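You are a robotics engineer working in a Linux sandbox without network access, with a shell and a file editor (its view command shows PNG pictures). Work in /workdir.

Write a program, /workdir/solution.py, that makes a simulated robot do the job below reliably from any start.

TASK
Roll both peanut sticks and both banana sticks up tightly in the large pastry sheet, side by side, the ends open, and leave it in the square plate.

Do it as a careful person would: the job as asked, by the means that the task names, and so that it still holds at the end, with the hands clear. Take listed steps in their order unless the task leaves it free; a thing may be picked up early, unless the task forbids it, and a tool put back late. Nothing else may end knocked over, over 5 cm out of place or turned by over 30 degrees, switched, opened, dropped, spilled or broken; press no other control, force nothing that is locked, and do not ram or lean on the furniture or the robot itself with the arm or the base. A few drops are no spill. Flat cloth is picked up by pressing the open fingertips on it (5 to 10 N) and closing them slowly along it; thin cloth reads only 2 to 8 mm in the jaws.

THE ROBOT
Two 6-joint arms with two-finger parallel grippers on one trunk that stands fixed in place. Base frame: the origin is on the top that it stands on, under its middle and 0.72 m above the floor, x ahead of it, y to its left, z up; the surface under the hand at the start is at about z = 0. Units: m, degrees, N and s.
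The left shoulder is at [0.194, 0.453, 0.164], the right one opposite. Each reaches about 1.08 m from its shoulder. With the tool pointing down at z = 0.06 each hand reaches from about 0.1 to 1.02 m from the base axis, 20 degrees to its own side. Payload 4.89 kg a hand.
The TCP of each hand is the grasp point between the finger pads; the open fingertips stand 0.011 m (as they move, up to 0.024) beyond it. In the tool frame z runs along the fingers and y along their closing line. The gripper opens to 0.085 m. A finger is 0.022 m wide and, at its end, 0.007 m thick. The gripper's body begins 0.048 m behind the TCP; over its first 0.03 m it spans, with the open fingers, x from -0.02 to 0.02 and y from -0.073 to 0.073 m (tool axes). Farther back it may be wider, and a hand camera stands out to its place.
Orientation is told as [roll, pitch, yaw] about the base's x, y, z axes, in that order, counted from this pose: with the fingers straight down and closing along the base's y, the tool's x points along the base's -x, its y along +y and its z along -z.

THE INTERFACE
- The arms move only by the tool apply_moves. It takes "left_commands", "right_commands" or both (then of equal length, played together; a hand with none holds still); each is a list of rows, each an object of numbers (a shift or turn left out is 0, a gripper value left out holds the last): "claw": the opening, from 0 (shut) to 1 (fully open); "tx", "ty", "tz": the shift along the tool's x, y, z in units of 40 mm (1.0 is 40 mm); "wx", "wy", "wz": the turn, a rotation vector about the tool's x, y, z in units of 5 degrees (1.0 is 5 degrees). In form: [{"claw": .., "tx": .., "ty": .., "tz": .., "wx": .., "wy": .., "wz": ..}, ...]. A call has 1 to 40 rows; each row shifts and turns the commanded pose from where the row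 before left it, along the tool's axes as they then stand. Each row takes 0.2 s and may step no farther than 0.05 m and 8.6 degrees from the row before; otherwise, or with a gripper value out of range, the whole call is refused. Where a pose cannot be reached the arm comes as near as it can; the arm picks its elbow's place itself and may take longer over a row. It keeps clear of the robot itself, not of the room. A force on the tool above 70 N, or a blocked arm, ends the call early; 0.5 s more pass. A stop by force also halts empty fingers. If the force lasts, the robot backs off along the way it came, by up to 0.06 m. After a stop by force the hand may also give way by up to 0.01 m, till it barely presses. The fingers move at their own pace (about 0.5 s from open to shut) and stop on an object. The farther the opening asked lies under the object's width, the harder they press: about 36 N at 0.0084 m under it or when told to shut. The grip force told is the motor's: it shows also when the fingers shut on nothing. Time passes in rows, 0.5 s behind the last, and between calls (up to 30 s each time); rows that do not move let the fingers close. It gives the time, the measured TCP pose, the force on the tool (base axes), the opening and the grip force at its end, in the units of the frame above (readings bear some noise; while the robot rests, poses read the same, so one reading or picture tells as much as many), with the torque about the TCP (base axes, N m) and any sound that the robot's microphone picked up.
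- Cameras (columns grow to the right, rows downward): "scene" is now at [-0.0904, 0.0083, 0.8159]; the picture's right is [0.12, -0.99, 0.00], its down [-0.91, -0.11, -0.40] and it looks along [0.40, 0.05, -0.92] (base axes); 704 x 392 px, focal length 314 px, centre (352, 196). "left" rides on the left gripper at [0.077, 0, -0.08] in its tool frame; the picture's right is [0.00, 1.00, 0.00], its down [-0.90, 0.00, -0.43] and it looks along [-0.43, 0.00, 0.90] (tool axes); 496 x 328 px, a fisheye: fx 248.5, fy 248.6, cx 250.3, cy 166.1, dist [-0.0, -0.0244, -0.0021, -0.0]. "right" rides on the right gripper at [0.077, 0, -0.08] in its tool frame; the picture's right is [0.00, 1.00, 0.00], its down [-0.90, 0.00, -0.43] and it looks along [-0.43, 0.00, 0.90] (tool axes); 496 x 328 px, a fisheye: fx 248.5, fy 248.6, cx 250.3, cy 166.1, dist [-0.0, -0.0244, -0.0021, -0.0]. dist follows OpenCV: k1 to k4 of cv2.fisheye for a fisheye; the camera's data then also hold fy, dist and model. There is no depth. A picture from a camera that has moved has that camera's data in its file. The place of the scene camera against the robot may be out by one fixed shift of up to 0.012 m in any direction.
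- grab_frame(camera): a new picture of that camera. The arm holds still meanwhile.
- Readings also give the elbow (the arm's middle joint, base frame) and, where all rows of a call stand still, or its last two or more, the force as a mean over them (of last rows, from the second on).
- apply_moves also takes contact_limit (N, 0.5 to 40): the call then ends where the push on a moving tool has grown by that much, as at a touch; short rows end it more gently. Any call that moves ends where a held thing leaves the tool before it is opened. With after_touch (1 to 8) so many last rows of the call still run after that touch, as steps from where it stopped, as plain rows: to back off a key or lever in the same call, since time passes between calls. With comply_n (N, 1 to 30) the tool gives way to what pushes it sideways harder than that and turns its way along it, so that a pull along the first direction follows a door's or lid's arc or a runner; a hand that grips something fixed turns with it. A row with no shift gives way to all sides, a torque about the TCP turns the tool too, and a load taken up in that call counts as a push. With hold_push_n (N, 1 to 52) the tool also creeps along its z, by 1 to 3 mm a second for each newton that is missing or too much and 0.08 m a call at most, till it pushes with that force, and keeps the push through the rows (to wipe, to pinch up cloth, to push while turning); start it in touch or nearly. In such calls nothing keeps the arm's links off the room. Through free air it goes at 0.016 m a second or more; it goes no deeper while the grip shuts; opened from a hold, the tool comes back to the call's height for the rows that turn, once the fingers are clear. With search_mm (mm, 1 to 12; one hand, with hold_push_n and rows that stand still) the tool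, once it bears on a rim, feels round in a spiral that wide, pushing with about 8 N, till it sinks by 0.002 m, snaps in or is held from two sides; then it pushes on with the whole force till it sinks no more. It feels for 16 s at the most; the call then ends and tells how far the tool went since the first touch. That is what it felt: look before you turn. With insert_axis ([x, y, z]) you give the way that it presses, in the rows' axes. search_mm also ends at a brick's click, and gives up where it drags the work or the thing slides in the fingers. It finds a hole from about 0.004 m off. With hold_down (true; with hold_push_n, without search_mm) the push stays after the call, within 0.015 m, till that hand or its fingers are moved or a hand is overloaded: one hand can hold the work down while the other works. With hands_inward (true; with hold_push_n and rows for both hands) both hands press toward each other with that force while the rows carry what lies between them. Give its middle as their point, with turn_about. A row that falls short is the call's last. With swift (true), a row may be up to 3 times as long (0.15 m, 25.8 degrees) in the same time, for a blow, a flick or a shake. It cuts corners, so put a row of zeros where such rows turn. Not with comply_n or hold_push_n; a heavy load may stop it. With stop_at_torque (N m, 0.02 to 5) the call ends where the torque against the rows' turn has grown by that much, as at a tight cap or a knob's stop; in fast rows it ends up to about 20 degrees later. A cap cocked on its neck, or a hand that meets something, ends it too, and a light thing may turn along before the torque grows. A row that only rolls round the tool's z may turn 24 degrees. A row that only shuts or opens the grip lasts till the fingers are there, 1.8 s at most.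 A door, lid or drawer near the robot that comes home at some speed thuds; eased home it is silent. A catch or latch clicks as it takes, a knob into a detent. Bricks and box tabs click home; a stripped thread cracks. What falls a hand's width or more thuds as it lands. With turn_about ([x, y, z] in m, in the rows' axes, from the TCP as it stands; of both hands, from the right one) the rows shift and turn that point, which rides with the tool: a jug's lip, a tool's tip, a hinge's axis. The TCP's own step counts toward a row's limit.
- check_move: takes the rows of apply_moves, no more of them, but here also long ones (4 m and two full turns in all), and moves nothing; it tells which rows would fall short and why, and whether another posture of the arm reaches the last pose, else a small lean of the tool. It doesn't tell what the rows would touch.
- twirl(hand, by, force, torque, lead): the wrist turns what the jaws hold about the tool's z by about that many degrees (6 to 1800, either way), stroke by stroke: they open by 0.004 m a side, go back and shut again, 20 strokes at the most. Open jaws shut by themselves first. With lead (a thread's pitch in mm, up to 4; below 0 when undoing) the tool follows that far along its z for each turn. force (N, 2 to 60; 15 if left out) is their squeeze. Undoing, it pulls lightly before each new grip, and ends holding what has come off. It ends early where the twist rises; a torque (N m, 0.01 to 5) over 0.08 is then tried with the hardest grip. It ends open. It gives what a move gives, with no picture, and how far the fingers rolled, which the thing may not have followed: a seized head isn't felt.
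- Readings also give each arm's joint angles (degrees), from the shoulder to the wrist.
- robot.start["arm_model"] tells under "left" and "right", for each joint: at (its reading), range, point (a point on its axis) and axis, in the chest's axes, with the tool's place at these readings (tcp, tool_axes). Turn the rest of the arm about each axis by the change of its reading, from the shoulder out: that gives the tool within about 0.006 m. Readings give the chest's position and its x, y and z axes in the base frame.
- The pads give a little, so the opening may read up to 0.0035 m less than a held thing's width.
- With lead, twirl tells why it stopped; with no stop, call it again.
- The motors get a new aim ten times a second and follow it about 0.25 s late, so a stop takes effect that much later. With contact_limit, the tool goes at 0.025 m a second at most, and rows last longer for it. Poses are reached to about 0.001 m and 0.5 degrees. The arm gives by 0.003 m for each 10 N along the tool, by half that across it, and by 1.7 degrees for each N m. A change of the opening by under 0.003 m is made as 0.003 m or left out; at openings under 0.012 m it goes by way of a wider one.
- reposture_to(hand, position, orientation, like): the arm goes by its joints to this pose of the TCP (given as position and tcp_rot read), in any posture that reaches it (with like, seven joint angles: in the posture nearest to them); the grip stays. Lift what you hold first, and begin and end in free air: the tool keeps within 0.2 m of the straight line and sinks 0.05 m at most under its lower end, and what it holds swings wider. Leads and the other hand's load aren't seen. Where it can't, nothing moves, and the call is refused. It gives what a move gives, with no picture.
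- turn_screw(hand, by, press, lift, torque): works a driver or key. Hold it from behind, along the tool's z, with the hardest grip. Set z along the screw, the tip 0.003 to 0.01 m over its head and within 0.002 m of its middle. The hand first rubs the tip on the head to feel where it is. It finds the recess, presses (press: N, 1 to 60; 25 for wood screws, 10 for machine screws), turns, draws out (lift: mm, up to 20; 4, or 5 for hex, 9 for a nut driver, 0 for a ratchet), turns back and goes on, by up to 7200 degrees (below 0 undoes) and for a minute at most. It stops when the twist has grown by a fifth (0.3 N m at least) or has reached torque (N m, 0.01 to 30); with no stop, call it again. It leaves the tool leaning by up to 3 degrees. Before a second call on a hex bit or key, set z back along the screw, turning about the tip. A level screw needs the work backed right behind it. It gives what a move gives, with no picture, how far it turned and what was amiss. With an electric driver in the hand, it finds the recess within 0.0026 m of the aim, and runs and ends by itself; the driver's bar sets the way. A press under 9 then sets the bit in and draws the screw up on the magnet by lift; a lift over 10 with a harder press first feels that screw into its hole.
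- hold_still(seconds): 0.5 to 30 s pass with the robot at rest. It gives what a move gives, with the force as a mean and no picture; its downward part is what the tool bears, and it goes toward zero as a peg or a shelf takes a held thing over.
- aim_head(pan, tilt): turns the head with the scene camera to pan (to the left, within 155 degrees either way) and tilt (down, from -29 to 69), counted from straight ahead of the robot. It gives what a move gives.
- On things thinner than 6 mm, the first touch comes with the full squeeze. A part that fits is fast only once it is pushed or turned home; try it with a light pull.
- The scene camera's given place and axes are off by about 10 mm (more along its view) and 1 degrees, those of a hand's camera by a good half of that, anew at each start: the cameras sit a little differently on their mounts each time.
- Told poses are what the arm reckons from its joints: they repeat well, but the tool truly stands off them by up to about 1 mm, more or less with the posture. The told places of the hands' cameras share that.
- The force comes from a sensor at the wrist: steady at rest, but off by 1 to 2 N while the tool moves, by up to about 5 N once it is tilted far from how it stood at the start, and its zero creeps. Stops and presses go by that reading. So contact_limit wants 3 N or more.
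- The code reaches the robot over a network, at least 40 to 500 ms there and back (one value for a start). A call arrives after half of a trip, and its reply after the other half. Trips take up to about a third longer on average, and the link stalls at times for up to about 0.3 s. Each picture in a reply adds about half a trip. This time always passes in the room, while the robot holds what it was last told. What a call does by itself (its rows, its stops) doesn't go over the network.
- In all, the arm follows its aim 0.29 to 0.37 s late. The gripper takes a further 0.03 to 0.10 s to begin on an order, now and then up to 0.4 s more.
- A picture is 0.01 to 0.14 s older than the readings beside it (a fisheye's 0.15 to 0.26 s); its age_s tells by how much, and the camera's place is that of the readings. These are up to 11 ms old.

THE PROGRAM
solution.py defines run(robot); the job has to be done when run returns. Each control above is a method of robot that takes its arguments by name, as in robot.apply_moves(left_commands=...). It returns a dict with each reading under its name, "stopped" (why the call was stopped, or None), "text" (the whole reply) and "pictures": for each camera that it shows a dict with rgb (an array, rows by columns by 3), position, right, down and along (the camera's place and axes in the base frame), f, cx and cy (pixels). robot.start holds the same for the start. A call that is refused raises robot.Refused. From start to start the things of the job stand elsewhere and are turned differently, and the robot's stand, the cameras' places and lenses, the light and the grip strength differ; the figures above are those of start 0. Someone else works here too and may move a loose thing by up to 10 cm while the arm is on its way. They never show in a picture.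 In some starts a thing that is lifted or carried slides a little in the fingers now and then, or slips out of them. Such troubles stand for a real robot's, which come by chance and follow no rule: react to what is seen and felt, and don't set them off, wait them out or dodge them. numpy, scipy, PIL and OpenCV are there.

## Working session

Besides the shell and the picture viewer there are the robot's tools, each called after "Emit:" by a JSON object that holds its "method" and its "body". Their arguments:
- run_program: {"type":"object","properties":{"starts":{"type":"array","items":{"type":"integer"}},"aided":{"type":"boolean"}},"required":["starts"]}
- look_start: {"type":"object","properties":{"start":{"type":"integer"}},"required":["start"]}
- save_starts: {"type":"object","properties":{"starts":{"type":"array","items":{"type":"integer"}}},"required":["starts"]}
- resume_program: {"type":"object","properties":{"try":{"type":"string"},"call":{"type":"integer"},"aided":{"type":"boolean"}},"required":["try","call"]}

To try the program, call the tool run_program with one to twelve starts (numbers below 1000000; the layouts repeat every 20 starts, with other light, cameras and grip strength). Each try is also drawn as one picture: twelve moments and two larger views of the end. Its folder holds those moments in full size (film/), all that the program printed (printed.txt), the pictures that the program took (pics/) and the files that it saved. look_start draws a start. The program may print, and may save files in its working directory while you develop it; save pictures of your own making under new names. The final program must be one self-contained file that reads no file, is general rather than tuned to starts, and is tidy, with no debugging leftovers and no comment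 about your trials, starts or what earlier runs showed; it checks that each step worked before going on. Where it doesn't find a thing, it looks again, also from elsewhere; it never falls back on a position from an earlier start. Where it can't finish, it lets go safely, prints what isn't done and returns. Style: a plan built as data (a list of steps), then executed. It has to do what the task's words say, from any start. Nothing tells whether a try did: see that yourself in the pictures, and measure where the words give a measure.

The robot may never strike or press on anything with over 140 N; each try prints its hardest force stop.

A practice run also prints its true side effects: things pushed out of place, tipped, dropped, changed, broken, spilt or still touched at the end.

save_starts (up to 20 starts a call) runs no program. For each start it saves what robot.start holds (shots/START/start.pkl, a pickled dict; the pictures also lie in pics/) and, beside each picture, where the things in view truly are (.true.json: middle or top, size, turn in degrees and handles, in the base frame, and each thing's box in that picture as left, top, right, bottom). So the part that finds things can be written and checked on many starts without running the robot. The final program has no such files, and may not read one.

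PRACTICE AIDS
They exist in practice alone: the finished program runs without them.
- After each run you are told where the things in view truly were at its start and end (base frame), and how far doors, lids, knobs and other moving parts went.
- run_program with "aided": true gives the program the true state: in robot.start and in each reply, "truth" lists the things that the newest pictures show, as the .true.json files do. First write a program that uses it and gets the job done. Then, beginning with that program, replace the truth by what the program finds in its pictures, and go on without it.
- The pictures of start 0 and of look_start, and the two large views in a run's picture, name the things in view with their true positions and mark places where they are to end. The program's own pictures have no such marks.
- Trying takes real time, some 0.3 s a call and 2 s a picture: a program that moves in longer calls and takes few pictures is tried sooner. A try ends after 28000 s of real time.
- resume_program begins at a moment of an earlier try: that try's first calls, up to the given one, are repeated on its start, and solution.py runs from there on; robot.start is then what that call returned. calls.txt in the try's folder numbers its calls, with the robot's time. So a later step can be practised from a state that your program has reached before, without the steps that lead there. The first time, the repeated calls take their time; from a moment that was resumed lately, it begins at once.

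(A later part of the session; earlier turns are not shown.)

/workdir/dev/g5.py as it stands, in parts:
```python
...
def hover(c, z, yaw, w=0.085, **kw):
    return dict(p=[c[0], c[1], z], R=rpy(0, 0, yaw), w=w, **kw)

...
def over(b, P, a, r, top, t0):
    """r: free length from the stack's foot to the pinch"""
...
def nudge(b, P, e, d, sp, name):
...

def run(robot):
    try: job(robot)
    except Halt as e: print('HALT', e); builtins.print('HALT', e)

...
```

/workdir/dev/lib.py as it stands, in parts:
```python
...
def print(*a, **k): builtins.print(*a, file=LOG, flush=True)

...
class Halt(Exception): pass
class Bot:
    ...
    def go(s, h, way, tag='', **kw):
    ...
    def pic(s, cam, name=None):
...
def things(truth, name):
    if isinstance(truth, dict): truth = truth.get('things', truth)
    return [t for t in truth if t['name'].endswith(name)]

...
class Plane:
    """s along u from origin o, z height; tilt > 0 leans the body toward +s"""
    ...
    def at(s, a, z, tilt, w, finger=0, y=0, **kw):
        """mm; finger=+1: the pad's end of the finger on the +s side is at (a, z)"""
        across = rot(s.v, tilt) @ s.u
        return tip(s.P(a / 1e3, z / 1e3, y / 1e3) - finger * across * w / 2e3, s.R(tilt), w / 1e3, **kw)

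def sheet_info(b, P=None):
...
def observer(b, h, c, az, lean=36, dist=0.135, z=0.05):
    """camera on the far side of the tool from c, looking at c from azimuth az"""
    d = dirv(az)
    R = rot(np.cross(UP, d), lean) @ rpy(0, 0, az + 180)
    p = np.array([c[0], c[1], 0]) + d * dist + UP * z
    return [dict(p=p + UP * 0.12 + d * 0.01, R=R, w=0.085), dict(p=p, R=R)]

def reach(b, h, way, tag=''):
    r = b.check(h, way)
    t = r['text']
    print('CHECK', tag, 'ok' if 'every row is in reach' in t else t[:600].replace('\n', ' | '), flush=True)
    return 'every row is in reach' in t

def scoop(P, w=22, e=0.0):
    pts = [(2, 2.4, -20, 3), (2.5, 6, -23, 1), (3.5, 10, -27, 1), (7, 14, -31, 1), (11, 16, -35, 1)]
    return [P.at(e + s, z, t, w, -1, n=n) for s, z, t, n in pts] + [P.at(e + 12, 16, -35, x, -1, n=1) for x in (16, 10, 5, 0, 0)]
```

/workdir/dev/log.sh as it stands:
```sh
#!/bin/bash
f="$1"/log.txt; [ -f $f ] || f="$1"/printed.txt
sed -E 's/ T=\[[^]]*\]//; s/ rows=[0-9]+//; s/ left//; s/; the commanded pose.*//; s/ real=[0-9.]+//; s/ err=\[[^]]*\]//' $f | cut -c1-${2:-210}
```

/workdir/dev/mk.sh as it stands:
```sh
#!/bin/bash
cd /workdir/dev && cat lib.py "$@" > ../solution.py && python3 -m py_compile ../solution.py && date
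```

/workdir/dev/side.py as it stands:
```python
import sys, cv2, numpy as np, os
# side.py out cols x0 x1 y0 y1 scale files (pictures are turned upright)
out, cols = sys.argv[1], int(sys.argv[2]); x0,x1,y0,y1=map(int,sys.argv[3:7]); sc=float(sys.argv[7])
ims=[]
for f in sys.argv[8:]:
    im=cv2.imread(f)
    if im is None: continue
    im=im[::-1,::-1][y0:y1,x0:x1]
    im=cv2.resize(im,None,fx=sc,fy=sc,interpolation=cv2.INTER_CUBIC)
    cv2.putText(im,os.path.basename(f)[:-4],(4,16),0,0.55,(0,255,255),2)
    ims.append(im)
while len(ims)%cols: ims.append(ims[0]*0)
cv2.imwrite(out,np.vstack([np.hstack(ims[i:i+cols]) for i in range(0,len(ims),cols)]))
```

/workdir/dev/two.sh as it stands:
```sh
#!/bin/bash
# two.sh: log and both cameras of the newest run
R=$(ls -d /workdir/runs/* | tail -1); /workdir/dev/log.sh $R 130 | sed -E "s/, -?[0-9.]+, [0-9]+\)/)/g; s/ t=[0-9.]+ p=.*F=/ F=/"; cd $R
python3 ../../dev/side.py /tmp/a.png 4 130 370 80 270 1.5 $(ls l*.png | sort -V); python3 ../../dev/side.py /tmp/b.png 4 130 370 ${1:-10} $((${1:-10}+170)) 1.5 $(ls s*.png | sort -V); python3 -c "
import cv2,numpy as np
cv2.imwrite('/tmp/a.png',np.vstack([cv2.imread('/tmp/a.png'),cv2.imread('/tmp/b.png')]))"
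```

View /tmp/a.png

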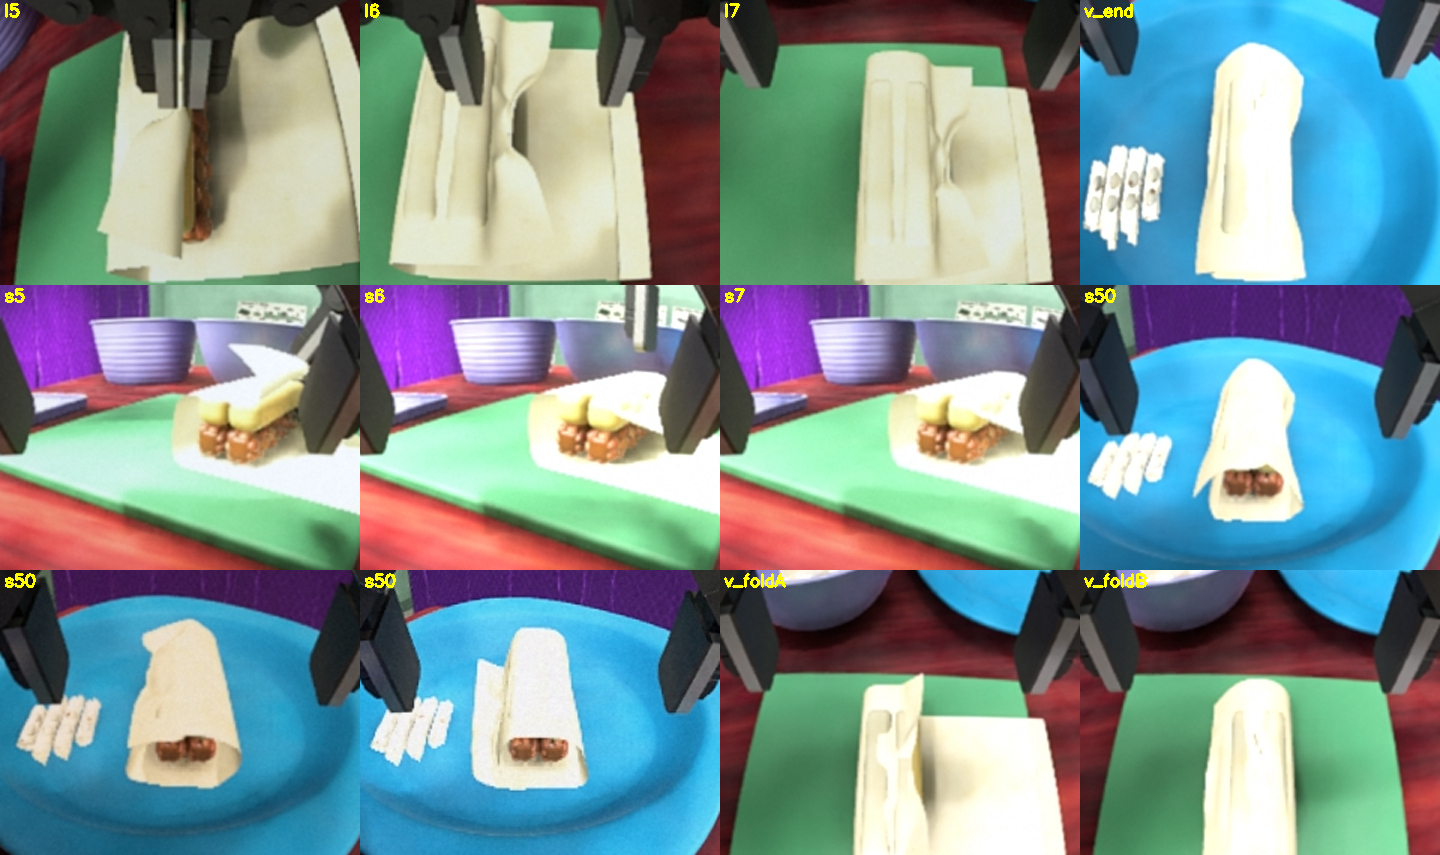

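```bash
cd /workdir; grep -h "CHECK tilt" runs/032_*/log.txt | sort | uniq -c | cut -c1-80; python3 - <<'E'
s=open('dev/g5.py').read()
open('dev/ops.py','w').write(s[:s.index('def run(robot)')])
E
cat > dev/e27.py <<'E'
def run(robot):
    b = Bot(robot)
    def frame():
        b.pic('left')
        C = np.array(things(b.seen, 'sheet')[0]['own_corners']); o = np.argsort(C[:, 1])
        eA = C[o[:2]].mean(0); eB = C[o[2:]].mean(0); u = eA - eB
        return Plane(eB, np.degrees(np.arctan2(u[1], u[0])), cam=90), np.linalg.norm(u[:2]) * 1e3
    k = [0]
    def look():
        b.pic('left', f'l{k[0]}'); sheet_info(b, P); b.pic('right', f's{k[0]}'); k[0] += 1
    P, e = frame(); sheet_info(b, P)
    m = 109.5
    Q = Plane(P.P(e / 1e3, 0), P.yaw + 180, cam=-90); mq = e - m
    b.go('left', [Q.at(5, 70, -10, 22), Q.at(-6, 30, -20, 22, -1), Q.at(-5, 8, -20, 22, -1, step=0.02)], 'to edge')
    if b.go('left', [Q.at(-5, 2.3, -20, 22, -1, n=2)] + scoop(Q), 'scoop')['left_width'] < 0.0004: raise Halt('scoop')
    over(b, Q, mq - 16.5, mq - 16.5 - 11, 41, -35)
    b.go('left', hover(P.P(m / 1e3, 0), 0.12, P.yaw + 90))
    way = observer(b, 'right', P.P(0.085, 0), 200, dist=0.13)
    if reach(b, 'right', way[1:]): b.go('right', way[1:], 'observer')
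    look()
    sp = 22
    print('NUDGE', nudge(b, P, 0, 10, sp, 'n'))
    a = m - 16.5 - 2
    r = a - sp
    b.go('left', [P.at(a - (r - d) * np.cos(np.radians(t)), 9 + (r - d) * np.sin(np.radians(t)), 0, 0, n=1) for t, d in ((12, 0), (24, 0.5), (36, 1), (48, 1.5), (60, 2), (72, 2.5), (88, 3))], 'arc')
    look()
    r -= 3 + 32; z0 = 48; last = np.degrees(np.arccos((z0 - 42) / r)); s0 = a + r * np.sin(np.radians(last))
    b.go('left', [P.at(a + r * np.sin(np.radians(t)), 42 + r * np.cos(np.radians(t)), t / last * 38, 0, n=1) for t in np.linspace(0, last, 7)[1:]], 'arc')
    look()
    b.go('left', [P.at(s0 + 3, z0 - 1, 38, 0, n=1), P.at(s0 + 3, z0 - 1, 38, 7, 1, n=1), P.at(s0 + 3, z0 - 1, 38, 14, 1, n=1)], 'open')
    look()
    b.go('left', [P.at(s0 - 4, z0 + 9, 16, 28, -1, n=3), P.at(m, 60, 0, 56, n=3)], 'open')
    look()
    for y in (0, 38, -38):
        b.go('left', [P.at(m + 4, 55, 0, 56, y=y), P.at(m + 4, 12, 0, 56, y=y, step=0.012), P.at(m + 3, 12, 0, 46, y=y, n=1), P.at(m, 12, 0, 40, y=y, n=1), P.at(m, 12, 0, 32.5, y=y, n=3)], 'grip')
        b.go('left', [P.at(m, 12, 0, 46, y=y, n=2), P.at(m, 60, 0, 46, y=y, step=0.016)], 'up')
        if y != 38: look()
    b.go('left', hover(P.P(m / 1e3, 0), 0.12, P.yaw + 90)); look()
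E
dev/mk.sh ops.py e27.py
```

```text
      1 CHECK tilt 20 ok
      1 CHECK tilt 26 left hand would fall short: row 2 (row 2: the arm would me
      1 CHECK tilt 26 ok
      1 CHECK tilt 33 left hand would fall short: row 2 (row 2: the arm would me
      1 CHECK tilt 33 left hand would fall short: row 2 (row 2: the arm would me
     16 CHECK tilt 33 ok
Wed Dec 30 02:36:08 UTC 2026
```

Emit:
{"method": "resume_program", "body": {"try": "024_start6", "call": 35, "aided": true}}

```text
start 6: the program ran to its end; ended at 104 s after 43 calls; force stops 0; side effects: none; picture: runs/035_start6/film.png
truly, at the start (base frame, m): plate top [0.48, -0.201, 0.004], turned 90.0 degrees; large pastry sheet middle [0.244, 0.005, 0.008], its own corners [[0.154, 0.081, 0.008], [0.137, -0.043, 0.008], [0.333, -0.071, 0.008], [0.35, 0.053, 0.008]], 100% lying open; peanut stick middle [0.243, 0.294, 0.012], turned 0.0 degrees; peanut stick middle [0.243, 0.253, 0.012], turned 0.0 degrees; banana stick middle [0.243, 0.212, 0.012], turned 0.0 degrees; banana stick middle [0.243, 0.171, 0.012], turned 0.0 degrees; wide bowl middle [0.462, 0.023, 0.041], turned 90.0 degrees; pastry wrapper middle [0.462, 0.014, 0.01], its own corners [[0.491, 0.004, 0.012], [0.475, 0.04, 0.008], [0.436, 0.027, 0.006], [0.453, -0.016, 0.01]], 100% lying open; pastry wrapper middle [0.483, 0.01, 0.011], its own corners [[0.51, -0.009, 0.022], [0.496, 0.035, 0.009], [0.455, 0.027, 0.008], [0.466, -0.011, 0.01]], 100% lying open; pastry wrapper middle [0.469, 0.016, 0.01], its own corners [[0.505, 0.012, 0.014], [0.477, 0.047, 0.006], [0.435, 0.021, 0.006], [0.457, -0.016, 0.01]], 100% lying open; pastry wrapper middle [0.498, 0.038, 0.01], its own corners [[0.517, 0.018, 0.02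], [0.508, 0.061, 0.027], [0.481, 0.057, 0.004], [0.481, 0.012, 0.004]], 93% lying open; pastry wrapper middle [0.48, 0.016, 0.009], its own corners [[0.514, -0.002, 0.023], [0.493, 0.041, 0.008], [0.448, 0.034, 0.006], [0.462, -0.008, 0.008]], 100% lying open; pastry wrapper middle [0.462, 0.018, 0.009], its own corners [[0.487, 0.001, 0.011], [0.484, 0.044, 0.006], [0.439, 0.032, 0.006], [0.437, -0.007, 0.006]], 100% lying open; pastry wrapper middle [0.484, 0.023, 0.008], its own corners [[0.517, 0.007, 0.022], [0.499, 0.046, 0.011], [0.452, 0.038, 0.006], [0.464, -0.001, 0.008]], 100% lying open; pastry wrapper middle [0.466, 0.003, 0.009], its own corners [[0.494, -0.014, 0.015], [0.487, 0.025, 0.008], [0.439, 0.019, 0.005], [0.443, -0.019, 0.01]], 100% lying open; pastry wrapper middle [0.481, 0.027, 0.007], its own corners [[0.516, 0.016, 0.02], [0.495, 0.056, 0.012], [0.445, 0.035, 0.005], [0.463, 0.0, 0.008]], 100% lying open
truly, at the end (base frame, m): plate top [0.48, -0.201, 0.004], turned 90.0 degrees; large pastry sheet middle [0.24, -0.021, 0.029], its own corners [[0.18, -0.003, 0.04], [0.302, -0.018, 0.04], [0.297, -0.026, 0.064], [0.185, -0.008, 0.065]], 26% lying open; peanut stick middle [0.237, -0.014, 0.017], turned -8.0 degrees; peanut stick middle [0.233, -0.03, 0.017], turned -8.0 degrees; banana stick middle [0.241, -0.015, 0.033], turned -8.0 degrees; banana stick middle [0.238, -0.031, 0.033], turned -8.0 degrees; rolling board middle [0.244, 0.005, 0.004], turned -98.0 degrees; wide bowl middle [0.462, 0.023, 0.041], turned 90.0 degrees; filling tray middle [0.243, 0.232, 0.006], turned -90.0 degrees; pastry wrapper middle [0.498, 0.038, 0.01], its own corners [[0.517, 0.018, 0.02], [0.508, 0.061, 0.027], [0.481, 0.057, 0.004], [0.481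, 0.012, 0.004]], 93% lying open; square plate middle [0.48, -0.201, 0.018], turned 90.0 degrees; ribbed bowl middle [0.47, 0.179, 0.041], turned 90.0 degrees; peanut roll middle [0.514, -0.165, 0.009], turned 123.0 degrees; peanut roll middle [0.521, -0.154, 0.009], turned 123.0 degrees; peanut roll middle [0.619, 0.031, 0.009], turned 106.0 degrees; container lid middle [0.636, 0.037, 0.003], turned 88.0 degrees
```

```bash
cd /workdir; dev/two.sh
```

```text
    sheet [[197, -63, 5], [198, 63, 6], [0, 63, 8], [0, -63, 8]] top 0.009 open 1.0
     [('p', 101, 0, 17), ('p', 118, -2, 17), ('b', 101, 0, 33), ('b', 118, -2, 33)]
[2] to edge F=[-0.7, 0.3, 0.1] w=0.0224 gf=0.1 
[3] scoop F=[-0.1, 0.1, 0.5] w=0.0016 gf=23.9 
CHECK tilt 33 ok
[5] arc F=[2.3, -0.4, -0.3] w=0.0016 gf=23.6 
[6] open F=[0.8, 0.4, -0.8] w=0.04 gf=0.0 
[7]  F=[0.4, 1.0, -0.2] w=0.0848 gf=0.1 
CHECK  ok
[9] observer right F=[-0.8, -0.6, -2.1] w=0.0852 gf=0.1 
    sheet [[94, -63, 40], [90, 59, 39], [0, 63, 8], [0, -63, 8]] top 0.045 open 0.71
     [('p', 101, 0, 17), ('p', 118, -2, 17), ('b', 101, 0, 33), ('b', 118, -2, 33)]
[12] down F=[0.8, -0.1, 0.3] w=0.04 gf=0.1 
[13] press F=[0.4, 0.4, 2.9] w=0.0404 gf=0.0 
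pad at -3.678155674039339 7.960024623834086
[14] push F=[0.3, 1.2, 1.1] w=0.0404 gf=0.1 
[15] ease F=[0.6, 0.1, -0.6] w=0.04 gf=0.2 
    sheet [[95, -63, 40], [90, 59, 39], [1, 61, 8], [0, -60, 8]] top 0.045 open 0.69
     [('p', 101, 0, 17), ('p', 118, -2, 17), ('b', 101, 0, 33), ('b', 118, -2, 33)]
[17] shut F=[0.5, -0.8, -0.5] w=0.002 gf=14.5 
    sheet [[98, -63, 41], [94, 60, 40], [-1, 56, 8], [-1, -55, 8]] top 0.045 open 0.67
     [('p', 99, 0, 17), ('p', 116, -2, 17), ('b', 99, 0, 33), ('b', 116, -2, 33)]
NUDGE 0.002
[19] arc F=[1.3, 0.8, 0.1] w=0.002 gf=14.6 
    sheet [[98, -63, 41], [95, 60, 40], [66, 54, 68], [63, -53, 72]] top 0.084 open 0.34
     [('p', 99, 0, 17), ('p', 116, -2, 17), ('b', 99, 0, 33), ('b', 116, -2, 33)]
[22] arc F=[-0.3, 0.4, 0.0] w=0.002 gf=13.9 
    sheet [[99, -63, 40], [95, 60, 40], [106, 57, 57], [107, -55, 59]] top 0.059 open 0.29
     [('p', 99, 0, 17), ('p', 116, -2, 17), ('b', 99, 0, 33), ('b', 116, -2, 33)]
[25] open F=[-0.4, -0.1, -0.6] w=0.014 gf=0.1 
    sheet [[100, -63, 42], [96, 60, 40], [130, 58, 63], [125, -55, 67]] top 0.067 open 0.3
     [('p', 99, 0, 17), ('p', 116, -2, 17), ('b', 99, 0, 33), ('b', 116, -2, 33)]
[28] open F=[0.4, 0.2, -0.4] w=0.056 gf=0.0 
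    sheet [[100, -63, 42], [96, 60, 40], [130, 58, 63], [125, -55, 67]] top 0.067 open 0.3
     [('p', 99, 0, 17), ('p', 116, -2, 17), ('b', 99, 0, 33), ('b', 116, -2, 33)]
[31] grip F=[0.6, -0.2, -0.9] w=0.0344 gf=6.8 
[32] up F=[1.2, 0.4, -1.0] w=0.0464 gf=0.1 
    sheet [[98, -63, 40], [96, 60, 40], [124, 59, 64], [113, -57, 66]] top 0.066 open 0.26
     [('p', 101, 0, 17), ('p', 118, -2, 17), ('b', 101, 0, 33), ('b', 118, -2, 33)]
[35] grip F=[0.9, 0.3, -0.7] w=0.0344 gf=5.3 
[36] up F=[0.2, 0.1, -1.1] w=0.0464 gf=0.1 
[37] grip F=[0.6, 0.3, -1.4] w=0.0344 gf=7.6 
[38] up F=[0.7, -0.1, -0.6] w=0.0464 gf=0.2 
    sheet [[98, -63, 40], [96, 60, 40], [105, 56, 64], [102, -57, 65]] top 0.065 open 0.26
     [('p', 101, -5, 17), ('p', 117, -7, 17), ('b', 101, -1, 33), ('b', 118, -2, 33)]
[41]  F=[0.3, 0.2, -0.5] w=0.0852 gf=0.2 
    sheet [[98, -63, 40], [96, 60, 40], [105, 56, 64], [102, -57, 65]] top 0.065 open 0.26
     [('p', 101, -5, 17), ('p', 117, -7, 17), ('b', 101, -1, 33), ('b', 118, -2, 33)]
```

View /tmp/a.png

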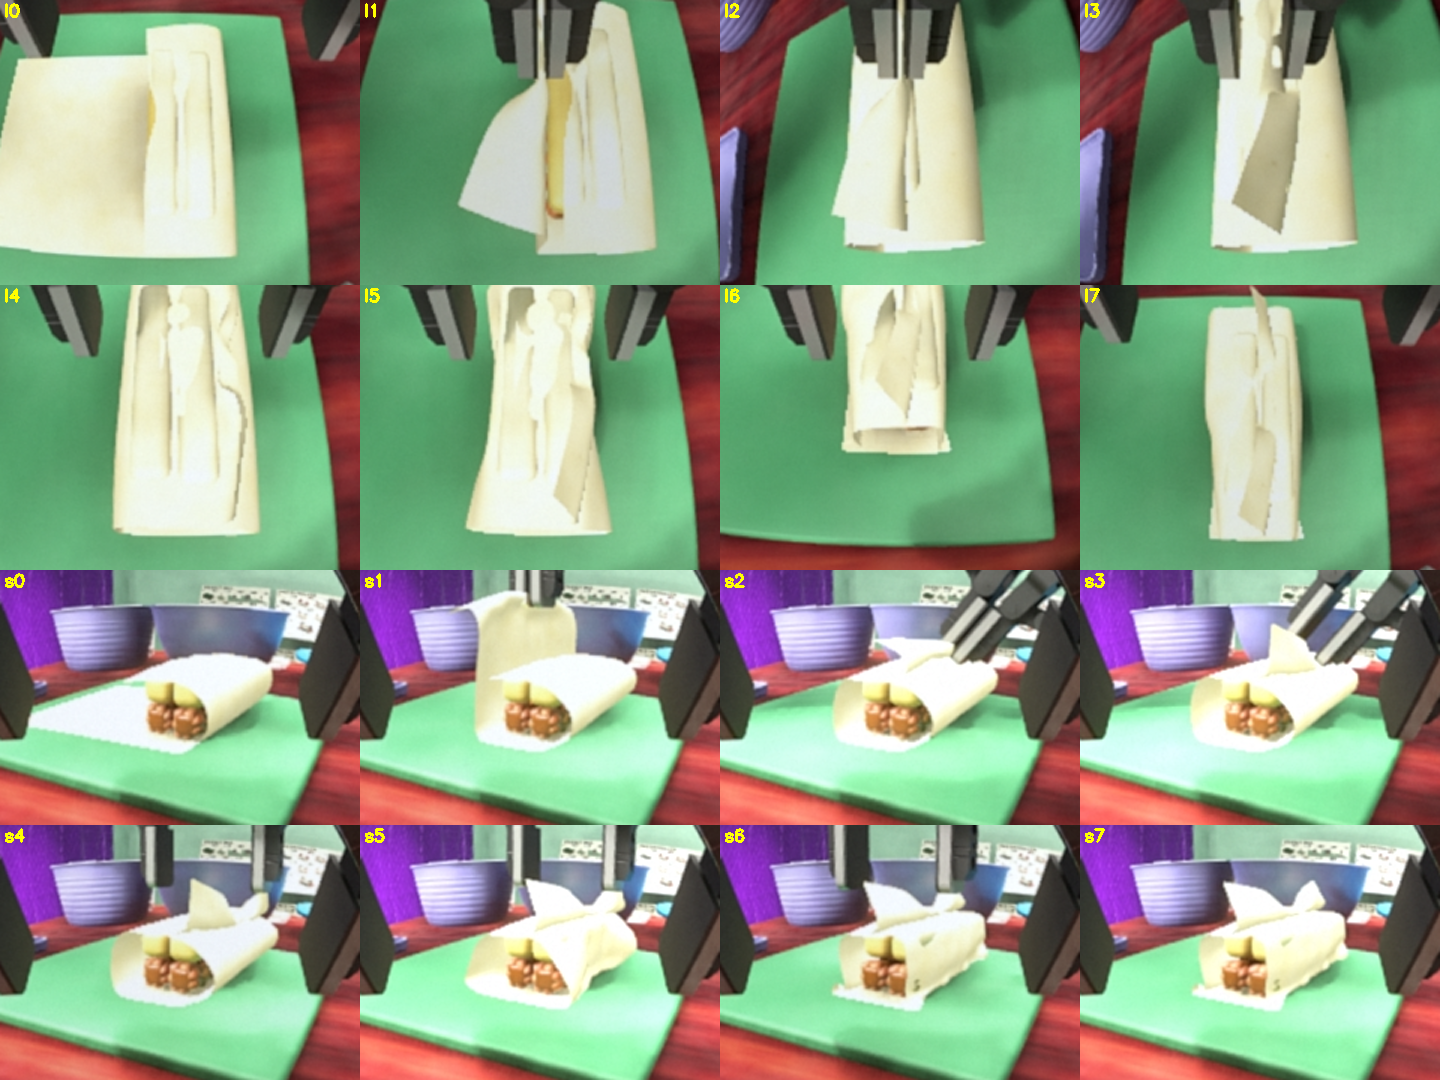

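```bash
cd /workdir; cat > dev/e28.py <<'E'
def run(robot):
    b = Bot(robot)
    def frame():
        b.pic('left')
        C = np.array(things(b.seen, 'sheet')[0]['own_corners']); o = np.argsort(C[:, 1])
        eA = C[o[:2]].mean(0); eB = C[o[2:]].mean(0); u = eB - eA
        return Plane(eA, np.degrees(np.arctan2(u[1], u[0])), cam=-90), np.linalg.norm(u[:2]) * 1e3
    k = [0]
    def look():
        b.pic('left', f'l{k[0]}'); sheet_info(b, Q); b.pic('right', f's{k[0]}'); k[0] += 1
    Q, e = frame(); sheet_info(b, Q)
    b.go('left', [Q.at(5, 70, -10, 22), Q.at(-6, 30, -20, 22, -1), Q.at(-5, 8, -20, 22, -1, step=0.02)], 'to edge')
    if b.go('left', [Q.at(-5, 2.3, -20, 22, -1, n=2)] + scoop(Q), 'scoop')['left_width'] < 0.0004: raise Halt('scoop')
    b.go('left', [Q.at(14, 17, -18, 0, n=3), Q.at(16, 15, 0, 0, n=3)], 'upright')
    way = observer(b, 'right', Q.P(0.025, 0), 205, dist=0.135)
    if reach(b, 'right', way[1:]): b.go('right', way[1:], 'observer')
    look()
    b.go('left', [Q.at(16, 9.5, 0, 0, n=3)], 'down')
    look()
    b.go('left', [Q.at(17, 8.0, 0, 0, n=1), Q.at(17, 8.0, 0, 0, n=3)], 'press')
    look()
    b.go('left', [Q.at(17, 8.3, 0, 8, 1, n=2), Q.at(17, 8.3, 0, 20, 1, n=2)], 'open')
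    look()
    b.go('left', [Q.at(20, 20, 0, 30, 1, n=2), Q.at(20, 50, 0, 30, 1, n=2)], 'up')
    look()
    b.go('left', [Q.at(20, 80, 0, 60, n=2), dict(n=10)], 'up')
    look()
E
dev/mk.sh ops.py e28.py
```

```text
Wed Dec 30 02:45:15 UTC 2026
```

Emit:
{"method": "resume_program", "body": {"try": "024_start6", "call": 35, "aided": true}}

```text
start 6: the program ran to its end; ended at 74 s after 22 calls; force stops 0; side effects: none; picture: runs/036_start6/film.png
truly, at the start (base frame, m): plate top [0.48, -0.201, 0.004], turned 90.0 degrees; large pastry sheet middle [0.244, 0.005, 0.008], its own corners [[0.154, 0.081, 0.008], [0.137, -0.043, 0.008], [0.333, -0.071, 0.008], [0.35, 0.053, 0.008]], 100% lying open; peanut stick middle [0.243, 0.294, 0.012], turned 0.0 degrees; peanut stick middle [0.243, 0.253, 0.012], turned 0.0 degrees; banana stick middle [0.243, 0.212, 0.012], turned 0.0 degrees; banana stick middle [0.243, 0.171, 0.012], turned 0.0 degrees; wide bowl middle [0.462, 0.023, 0.041], turned 90.0 degrees; pastry wrapper middle [0.462, 0.014, 0.01], its own corners [[0.491, 0.004, 0.012], [0.475, 0.04, 0.008], [0.436, 0.027, 0.006], [0.453, -0.016, 0.01]], 100% lying open; pastry wrapper middle [0.483, 0.01, 0.011], its own corners [[0.51, -0.009, 0.022], [0.496, 0.035, 0.009], [0.455, 0.027, 0.008], [0.466, -0.011, 0.01]], 100% lying open; pastry wrapper middle [0.469, 0.016, 0.01], its own corners [[0.505, 0.012, 0.014], [0.477, 0.047, 0.006], [0.435, 0.021, 0.006], [0.457, -0.016, 0.01]], 100% lying open; pastry wrapper middle [0.498, 0.038, 0.01], its own corners [[0.517, 0.018, 0.02], [0.508, 0.061, 0.027], [0.481, 0.057, 0.004], [0.481, 0.012, 0.004]], 93% lying open; pastry wrapper middle [0.48, 0.016, 0.009], its own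 corners [[0.514, -0.002, 0.023], [0.493, 0.041, 0.008], [0.448, 0.034, 0.006], [0.462, -0.008, 0.008]], 100% lying open; pastry wrapper middle [0.462, 0.018, 0.009], its own corners [[0.487, 0.001, 0.011], [0.484, 0.044, 0.006], [0.439, 0.032, 0.006], [0.437, -0.007, 0.006]], 100% lying open; pastry wrapper middle [0.484, 0.023, 0.008], its own corners [[0.517, 0.007, 0.022], [0.499, 0.046, 0.011], [0.452, 0.038, 0.006], [0.464, -0.001, 0.008]], 100% lying open; pastry wrapper middle [0.466, 0.003, 0.009], its own corners [[0.494, -0.014, 0.015], [0.487, 0.025, 0.008], [0.439, 0.019, 0.005], [0.443, -0.019, 0.01]], 100% lying open; pastry wrapper middle [0.481, 0.027, 0.007], its own corners [[0.516, 0.016, 0.02], [0.495, 0.056, 0.012], [0.445, 0.035, 0.005], [0.463, 0.0, 0.008]], 100% lying open
truly, at the end (base frame, m): large pastry sheet middle [0.242, -0.012, 0.009], its own corners [[0.169, -0.101, 0.019], [0.285, -0.113, 0.03], [0.317, 0.077, 0.008], [0.193, 0.094, 0.008]], 99% lying open; peanut stick middle [0.242, -0.015, 0.017], turned -8.0 degrees; peanut stick middle [0.238, -0.031, 0.017], turned -8.0 degrees; banana stick middle [0.242, -0.015, 0.033], turned -8.0 degrees; banana stick middle [0.238, -0.031, 0.033], turned -8.0 degrees; rolling board middle [0.244, 0.005, 0.004], turned -98.0 degrees; wide bowl middle [0.462, 0.023, 0.041], turned 90.0 degrees; square plate middle [0.48, -0.201, 0.018], turned 90.0 degrees; peanut roll middle [0.538, -0.141, 0.011], turned 126.0 degrees; filling tray middle [0.243, 0.232, 0.006], turned -90.0 degrees; ribbed bowl middle [0.47, 0.179, 0.041], turned 90.0 degrees; container lid middle [0.636, 0.037, 0.003], turned 88.0 degrees
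```

```bash
cd /workdir; dev/two.sh
```

```text
    sheet [[0, 63, 5], [0, -63, 6], [197, -63, 8], [198, 63, 8]] top 0.009 open 1.0
     [('p', 96, 0, 17), ('p', 80, 2, 17), ('b', 96, 0, 33), ('b', 80, 2, 33)]
[2] to edge F=[-0.4, 0.0, 0.4] w=0.0224 gf=0.1 
[3] scoop F=[-0.5, 0.6, 1.2] w=0.0016 gf=23.9 
[4] upright F=[0.2, -0.2, -0.2] w=0.0016 gf=23.6 
CHECK  right hand would fall short: row 1 (row 1: the arm would meet the robot's body; short by 0.051 m and 2.0 degrees; another p
    sheet [[5, 61, 26], [6, -57, 31], [197, -63, 8], [198, 63, 8]] top 0.031 open 0.98
     [('p', 96, 0, 17), ('p', 80, 2, 17), ('b', 96, 0, 33), ('b', 80, 2, 33)]
[8] down F=[0.3, 0.3, -0.1] w=0.0016 gf=23.7 
    sheet [[4, 60, 22], [7, -52, 34], [197, -63, 8], [198, 63, 8]] top 0.034 open 0.98
     [('p', 96, 0, 17), ('p', 80, 2, 17), ('b', 96, 0, 33), ('b', 80, 2, 33)]
[11] press F=[-0.1, -0.2, 2.2] w=0.0016 gf=24.2 
    sheet [[6, 59, 27], [7, -52, 35], [197, -63, 8], [198, 63, 8]] top 0.035 open 0.97
     [('p', 96, 0, 17), ('p', 80, 2, 17), ('b', 96, 0, 33), ('b', 80, 2, 33)]
[14] open F=[1.1, 5.8, 5.6] w=0.0212 gf=2.7 
    sheet [[5, 60, 23], [7, -55, 32], [197, -63, 8], [198, 63, 8]] top 0.032 open 0.98
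     [('p', 96, 0, 17), ('p', 80, 2, 17), ('b', 96, 0, 33), ('b', 80, 2, 33)]
[17] up F=[0.6, -0.5, -1.1] w=0.0304 gf=0.0 
    sheet [[2, 61, 19], [5, -56, 30], [197, -63, 8], [198, 63, 8]] top 0.03 open 0.99
     [('p', 96, 0, 17), ('p', 80, 2, 17), ('b', 96, 0, 33), ('b', 80, 2, 33)]
[20] up F=[1.2, 0.0, 0.0] w=0.0604 gf=0.1 
    sheet [[2, 61, 19], [5, -56, 30], [197, -63, 8], [198, 63, 8]] top 0.03 open 0.99
     [('p', 96, 0, 17), ('p', 80, 2, 17), ('b', 96, 0, 33), ('b', 80, 2, 33)]
```

View /tmp/a.png

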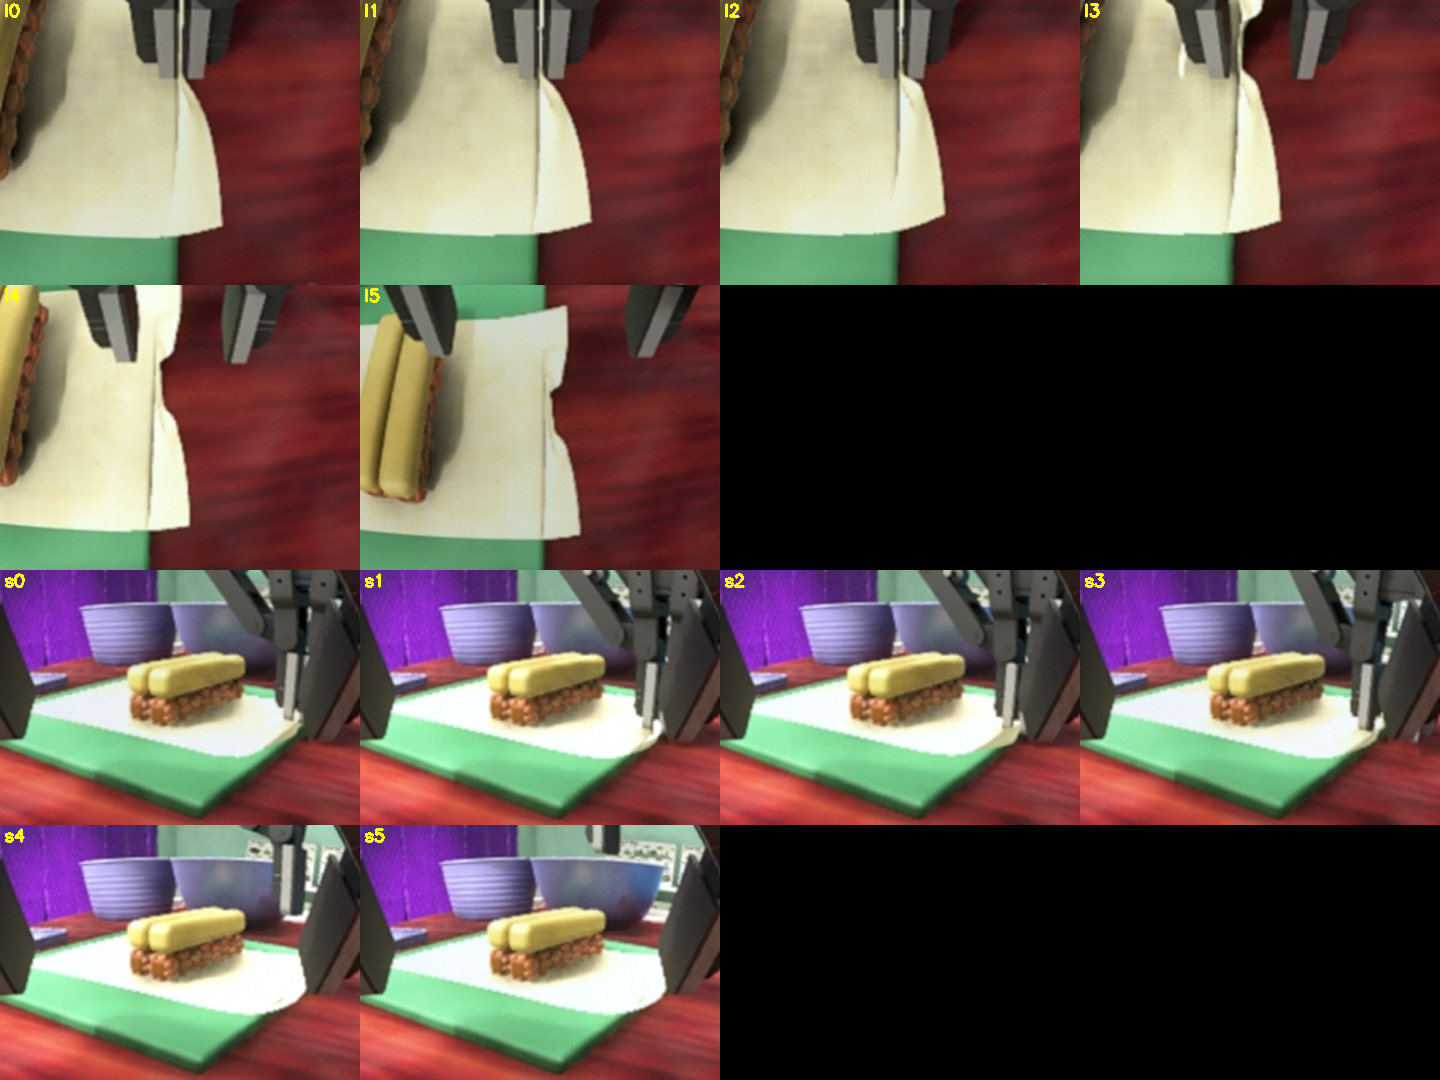

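```bash
cd /workdir; cat > dev/e29.py <<'E'
def run(robot):
    b = Bot(robot)
    def frame():
        b.pic('left')
        C = np.array(things(b.seen, 'sheet')[0]['own_corners']); o = np.argsort(C[:, 1])
        eA = C[o[:2]].mean(0); eB = C[o[2:]].mean(0); u = eB - eA
        return Plane(eA, np.degrees(np.arctan2(u[1], u[0])), cam=-90), np.linalg.norm(u[:2]) * 1e3
    k = [0]
    def look():
        b.pic('left', f'l{k[0]}'); sheet_info(b, Q); b.pic('right', f's{k[0]}'); k[0] += 1
    Q, e = frame(); sheet_info(b, Q)
    b.go('left', [Q.at(5, 70, -10, 22), Q.at(-6, 30, -20, 22, -1), Q.at(-5, 8, -20, 22, -1, step=0.02)], 'to edge')
    if b.go('left', [Q.at(-5, 2.3, -20, 22, -1, n=2)] + scoop(Q), 'scoop')['left_width'] < 0.0004: raise Halt('scoop')
    b.go('left', [Q.at(14, 17, -18, 0, n=3), Q.at(15, 15, 0, 0, n=3), Q.at(15, 8.0, 0, 0, n=3), Q.at(15, 8.0, 0, 0, n=2)], 'crimp')
    b.go('left', [Q.at(15, 10, 0, 0, n=1), Q.at(15, 10, 0, 10, n=1), Q.at(15, 10, 0, 26, n=2), Q.at(15, 60, 0, 26, n=3)], 'open')
    way = observer(b, 'right', Q.P(0.085, 0), 200, dist=0.13)
    if reach(b, 'right', way[1:]): b.go('right', way[1:], 'observer')
    look()
    b.go('left', [Q.at(12, 30, 0, 26, n=1), Q.at(12, 11, 0, 26, n=3)] + [Q.at(s, 11, 0, w, n=1) for s, w in ((12.5, 18), (13, 11), (14, 5), (14.5, 0), (14.5, 0))], 'pinch')
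    look()
    a = 71.5; r = a - 14.5
    b.go('left', [Q.at(a - r * np.cos(np.radians(t)), 9 + r * np.sin(np.radians(t)), 0, 0, n=1) for t in (12, 24, 36, 48, 60, 72, 88)], 'arc')
    look()
    r -= 31; z0 = 48; last = np.degrees(np.arccos((z0 - 41) / r)); s0 = a + r * np.sin(np.radians(last))
    b.go('left', [Q.at(a + r * np.sin(np.radians(t)), 41 + r * np.cos(np.radians(t)), t / last * 33, 0, n=1) for t in np.linspace(0, last, 7)[1:]], 'arc')
    look()
    b.go('left', [Q.at(s0, z0, 33, 7, 1, n=1), Q.at(s0, z0, 33, 14, 1, n=1)], 'open')
    look()
    b.go('left', [Q.at(s0 - 8, z0 + 12, 16, 28, -1, n=3), Q.at(s0 - 8, 65, 0, 40, -1, n=3)], 'open')
    look()
    b.go('left', [Q.at(a + 10, 60, 0, 40, -1, n=2), Q.at(a + 12, 43, 0, 40, -1, n=2), Q.at(a + 40, 42.5, 0, 40, -1, n=5), Q.at(a + 40, 60, 0, 40, -1, n=2)], 'iron')
    look()
    b.go('left', hover(Q.P(0.088, 0), 0.12, Q.yaw - 90)); look()
E
dev/mk.sh ops.py e29.py
```

```text
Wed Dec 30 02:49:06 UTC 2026
```

Emit:
{"method": "resume_program", "body": {"try": "024_start6", "call": 35, "aided": true}}

```text
start 6: the program ran to its end; ended at 85 s after 30 calls; force stops 0; side effects: none; picture: runs/037_start6/film.png
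truly, at the start (base frame, m): plate top [0.48, -0.201, 0.004], turned 90.0 degrees; large pastry sheet middle [0.244, 0.005, 0.008], its own corners [[0.154, 0.081, 0.008], [0.137, -0.043, 0.008], [0.333, -0.071, 0.008], [0.35, 0.053, 0.008]], 100% lying open; peanut stick middle [0.243, 0.294, 0.012], turned 0.0 degrees; peanut stick middle [0.243, 0.253, 0.012], turned 0.0 degrees; banana stick middle [0.243, 0.212, 0.012], turned 0.0 degrees; banana stick middle [0.243, 0.171, 0.012], turned 0.0 degrees; wide bowl middle [0.462, 0.023, 0.041], turned 90.0 degrees; pastry wrapper middle [0.462, 0.014, 0.01], its own corners [[0.491, 0.004, 0.012], [0.475, 0.04, 0.008], [0.436, 0.027, 0.006], [0.453, -0.016, 0.01]], 100% lying open; pastry wrapper middle [0.483, 0.01, 0.011], its own corners [[0.51, -0.009, 0.022], [0.496, 0.035, 0.009], [0.455, 0.027, 0.008], [0.466, -0.011, 0.01]], 100% lying open; pastry wrapper middle [0.469, 0.016, 0.01], its own corners [[0.505, 0.012, 0.014], [0.477, 0.047, 0.006], [0.435, 0.021, 0.006], [0.457, -0.016, 0.01]], 100% lying open; pastry wrapper middle [0.498, 0.038, 0.01], its own corners [[0.517, 0.018, 0.02], [0.508, 0.061, 0.027], [0.481, 0.057, 0.004], [0.481, 0.012, 0.004]], 93% lying open; pastry wrapper middle [0.48, 0.016, 0.009], its own corners [[0.514, -0.002, 0.023], [0.493, 0.041, 0.008], [0.448, 0.034, 0.006], [0.462, -0.008, 0.008]], 100% lying open; pastry wrapper middle [0.462, 0.018, 0.009], its own corners [[0.487, 0.001, 0.011], [0.484, 0.044, 0.006], [0.439, 0.032, 0.006], [0.437, -0.007, 0.006]], 100% lying open; pastry wrapper middle [0.484, 0.023, 0.008], its own corners [[0.517, 0.007, 0.022], [0.499, 0.046, 0.011], [0.452, 0.038, 0.006], [0.464, -0.001, 0.008]], 100% lying open; pastry wrapper middle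 [0.466, 0.003, 0.009], its own corners [[0.494, -0.014, 0.015], [0.487, 0.025, 0.008], [0.439, 0.019, 0.005], [0.443, -0.019, 0.01]], 100% lying open; pastry wrapper middle [0.481, 0.027, 0.007], its own corners [[0.516, 0.016, 0.02], [0.495, 0.056, 0.012], [0.445, 0.035, 0.005], [0.463, 0.0, 0.008]], 100% lying open
truly, at the end (base frame, m): plate top [0.48, -0.201, 0.004], turned 90.0 degrees; large pastry sheet middle [0.245, 0.012, 0.016], its own corners [[0.187, 0.025, 0.011], [0.304, 0.008, 0.011], [0.317, 0.077, 0.008], [0.193, 0.094, 0.008]], 64% lying open; peanut stick middle [0.245, 0.002, 0.017], turned -8.0 degrees; banana stick middle [0.248, 0.039, 0.018], turned -6.0 degrees; banana stick middle [0.241, -0.011, 0.028], turned -8.0 degrees; rolling board middle [0.244, 0.005, 0.004], turned -98.0 degrees; wide bowl middle [0.462, 0.023, 0.041], turned 90.0 degrees; filling tray middle [0.243, 0.232, 0.006], turned -90.0 degrees; pastry wrapper middle [0.498, 0.038, 0.01], its own corners [[0.517, 0.018, 0.02], [0.508, 0.061, 0.027], [0.481, 0.057, 0.004], [0.481, 0.012, 0.004]], 93% lying open; square plate middle [0.48, -0.201, 0.018], turned 90.0 degrees; ribbed bowl middle [0.47, 0.179, 0.041], turned 90.0 degrees; peanut roll middle [0.514, -0.165, 0.009], turned 123.0 degrees; peanut roll middle [0.521, -0.154, 0.009], turned 123.0 degrees; peanut roll middle [0.619, 0.031, 0.009], turned 106.0 degrees; container lid middle [0.636, 0.037, 0.003], turned 88.0 degrees; water tub middle [0.597, 0.215, 0.038], turned 90.0 degrees
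```

```bash
cd /workdir; dev/two.sh
```

```text
    sheet [[0, 63, 5], [0, -63, 6], [197, -63, 8], [198, 63, 8]] top 0.009 open 1.0
     [('p', 96, 0, 17), ('p', 80, 2, 17), ('b', 96, 0, 33), ('b', 80, 2, 33)]
[2] to edge F=[-0.4, 0.0, 0.4] w=0.0224 gf=0.1 
[3] scoop F=[-0.5, 0.6, 1.2] w=0.0016 gf=23.9 
[4] crimp F=[0.3, 0.2, 3.1] w=0.0016 gf=23.9 
[5] open F=[0.7, -0.1, -0.3] w=0.0264 gf=0.1 
CHECK  ok
[7] observer right F=[-1.3, -1.0, -1.3] w=0.0852 gf=0.0 
    sheet [[1, 62, 17], [5, -55, 32], [197, -63, 8], [198, 63, 8]] top 0.032 open 0.99
     [('p', 96, 0, 17), ('p', 80, 2, 17), ('b', 96, 0, 33), ('b', 80, 2, 33)]
[10] pinch F=[0.6, 0.5, 0.2] w=0.0016 gf=23.9 
    sheet [[4, 61, 21], [7, -55, 33], [197, -63, 8], [198, 63, 8]] top 0.033 open 0.99
     [('p', 96, 0, 17), ('p', 80, 2, 17), ('b', 96, 0, 33), ('b', 80, 2, 33)]
[13] arc F=[0.4, 0.2, 0.2] w=0.0016 gf=23.9 
    sheet [[61, 62, 78], [99, -49, 67], [197, -63, 8], [198, 63, 8]] top 0.078 open 0.7
     [('p', 96, 0, 17), ('p', 80, 2, 17), ('b', 96, 0, 33), ('b', 80, 2, 33)]
[16] arc F=[2.5, 0.4, 0.1] w=0.0016 gf=23.5 
    sheet [[108, 59, 59], [112, -56, 35], [197, -63, 8], [198, 63, 8]] top 0.059 open 0.68
     [('p', 96, 0, 17), ('p', 80, 2, 17), ('b', 96, 0, 33), ('b', 80, 2, 33)]
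[19] open F=[2.1, 0.6, -1.3] w=0.0136 gf=0.1 
    sheet [[104, 60, 53], [108, -56, 39], [197, -63, 8], [198, 63, 8]] top 0.054 open 0.71
     [('p', 96, 0, 17), ('p', 80, 2, 17), ('b', 96, 0, 33), ('b', 80, 2, 33)]
[22] open F=[0.3, -0.1, -0.4] w=0.0396 gf=0.1 
    sheet [[106, 61, 48], [108, -57, 39], [197, -63, 8], [198, 63, 8]] top 0.048 open 0.71
     [('p', 96, 0, 17), ('p', 80, 2, 17), ('b', 96, 0, 33), ('b', 80, 2, 33)]
[25] iron F=[1.0, 0.5, -1.3] w=0.0396 gf=0.0 
    sheet [[129, 59, 11], [127, -59, 11], [197, -63, 8], [198, 63, 8]] top 0.039 open 0.64
     [('p', 114, -1, 17), ('p', 87, 1, 18), ('b', 151, 1, 18), ('b', 100, 1, 28)]
[28]  F=[0.8, 0.1, -1.1] w=0.0848 gf=0.0 
    sheet [[129, 59, 11], [127, -59, 11], [197, -63, 8], [198, 63, 8]] top 0.039 open 0.64
     [('p', 114, -1, 17), ('b', 151, 1, 18), ('b', 100, 1, 28)]
```

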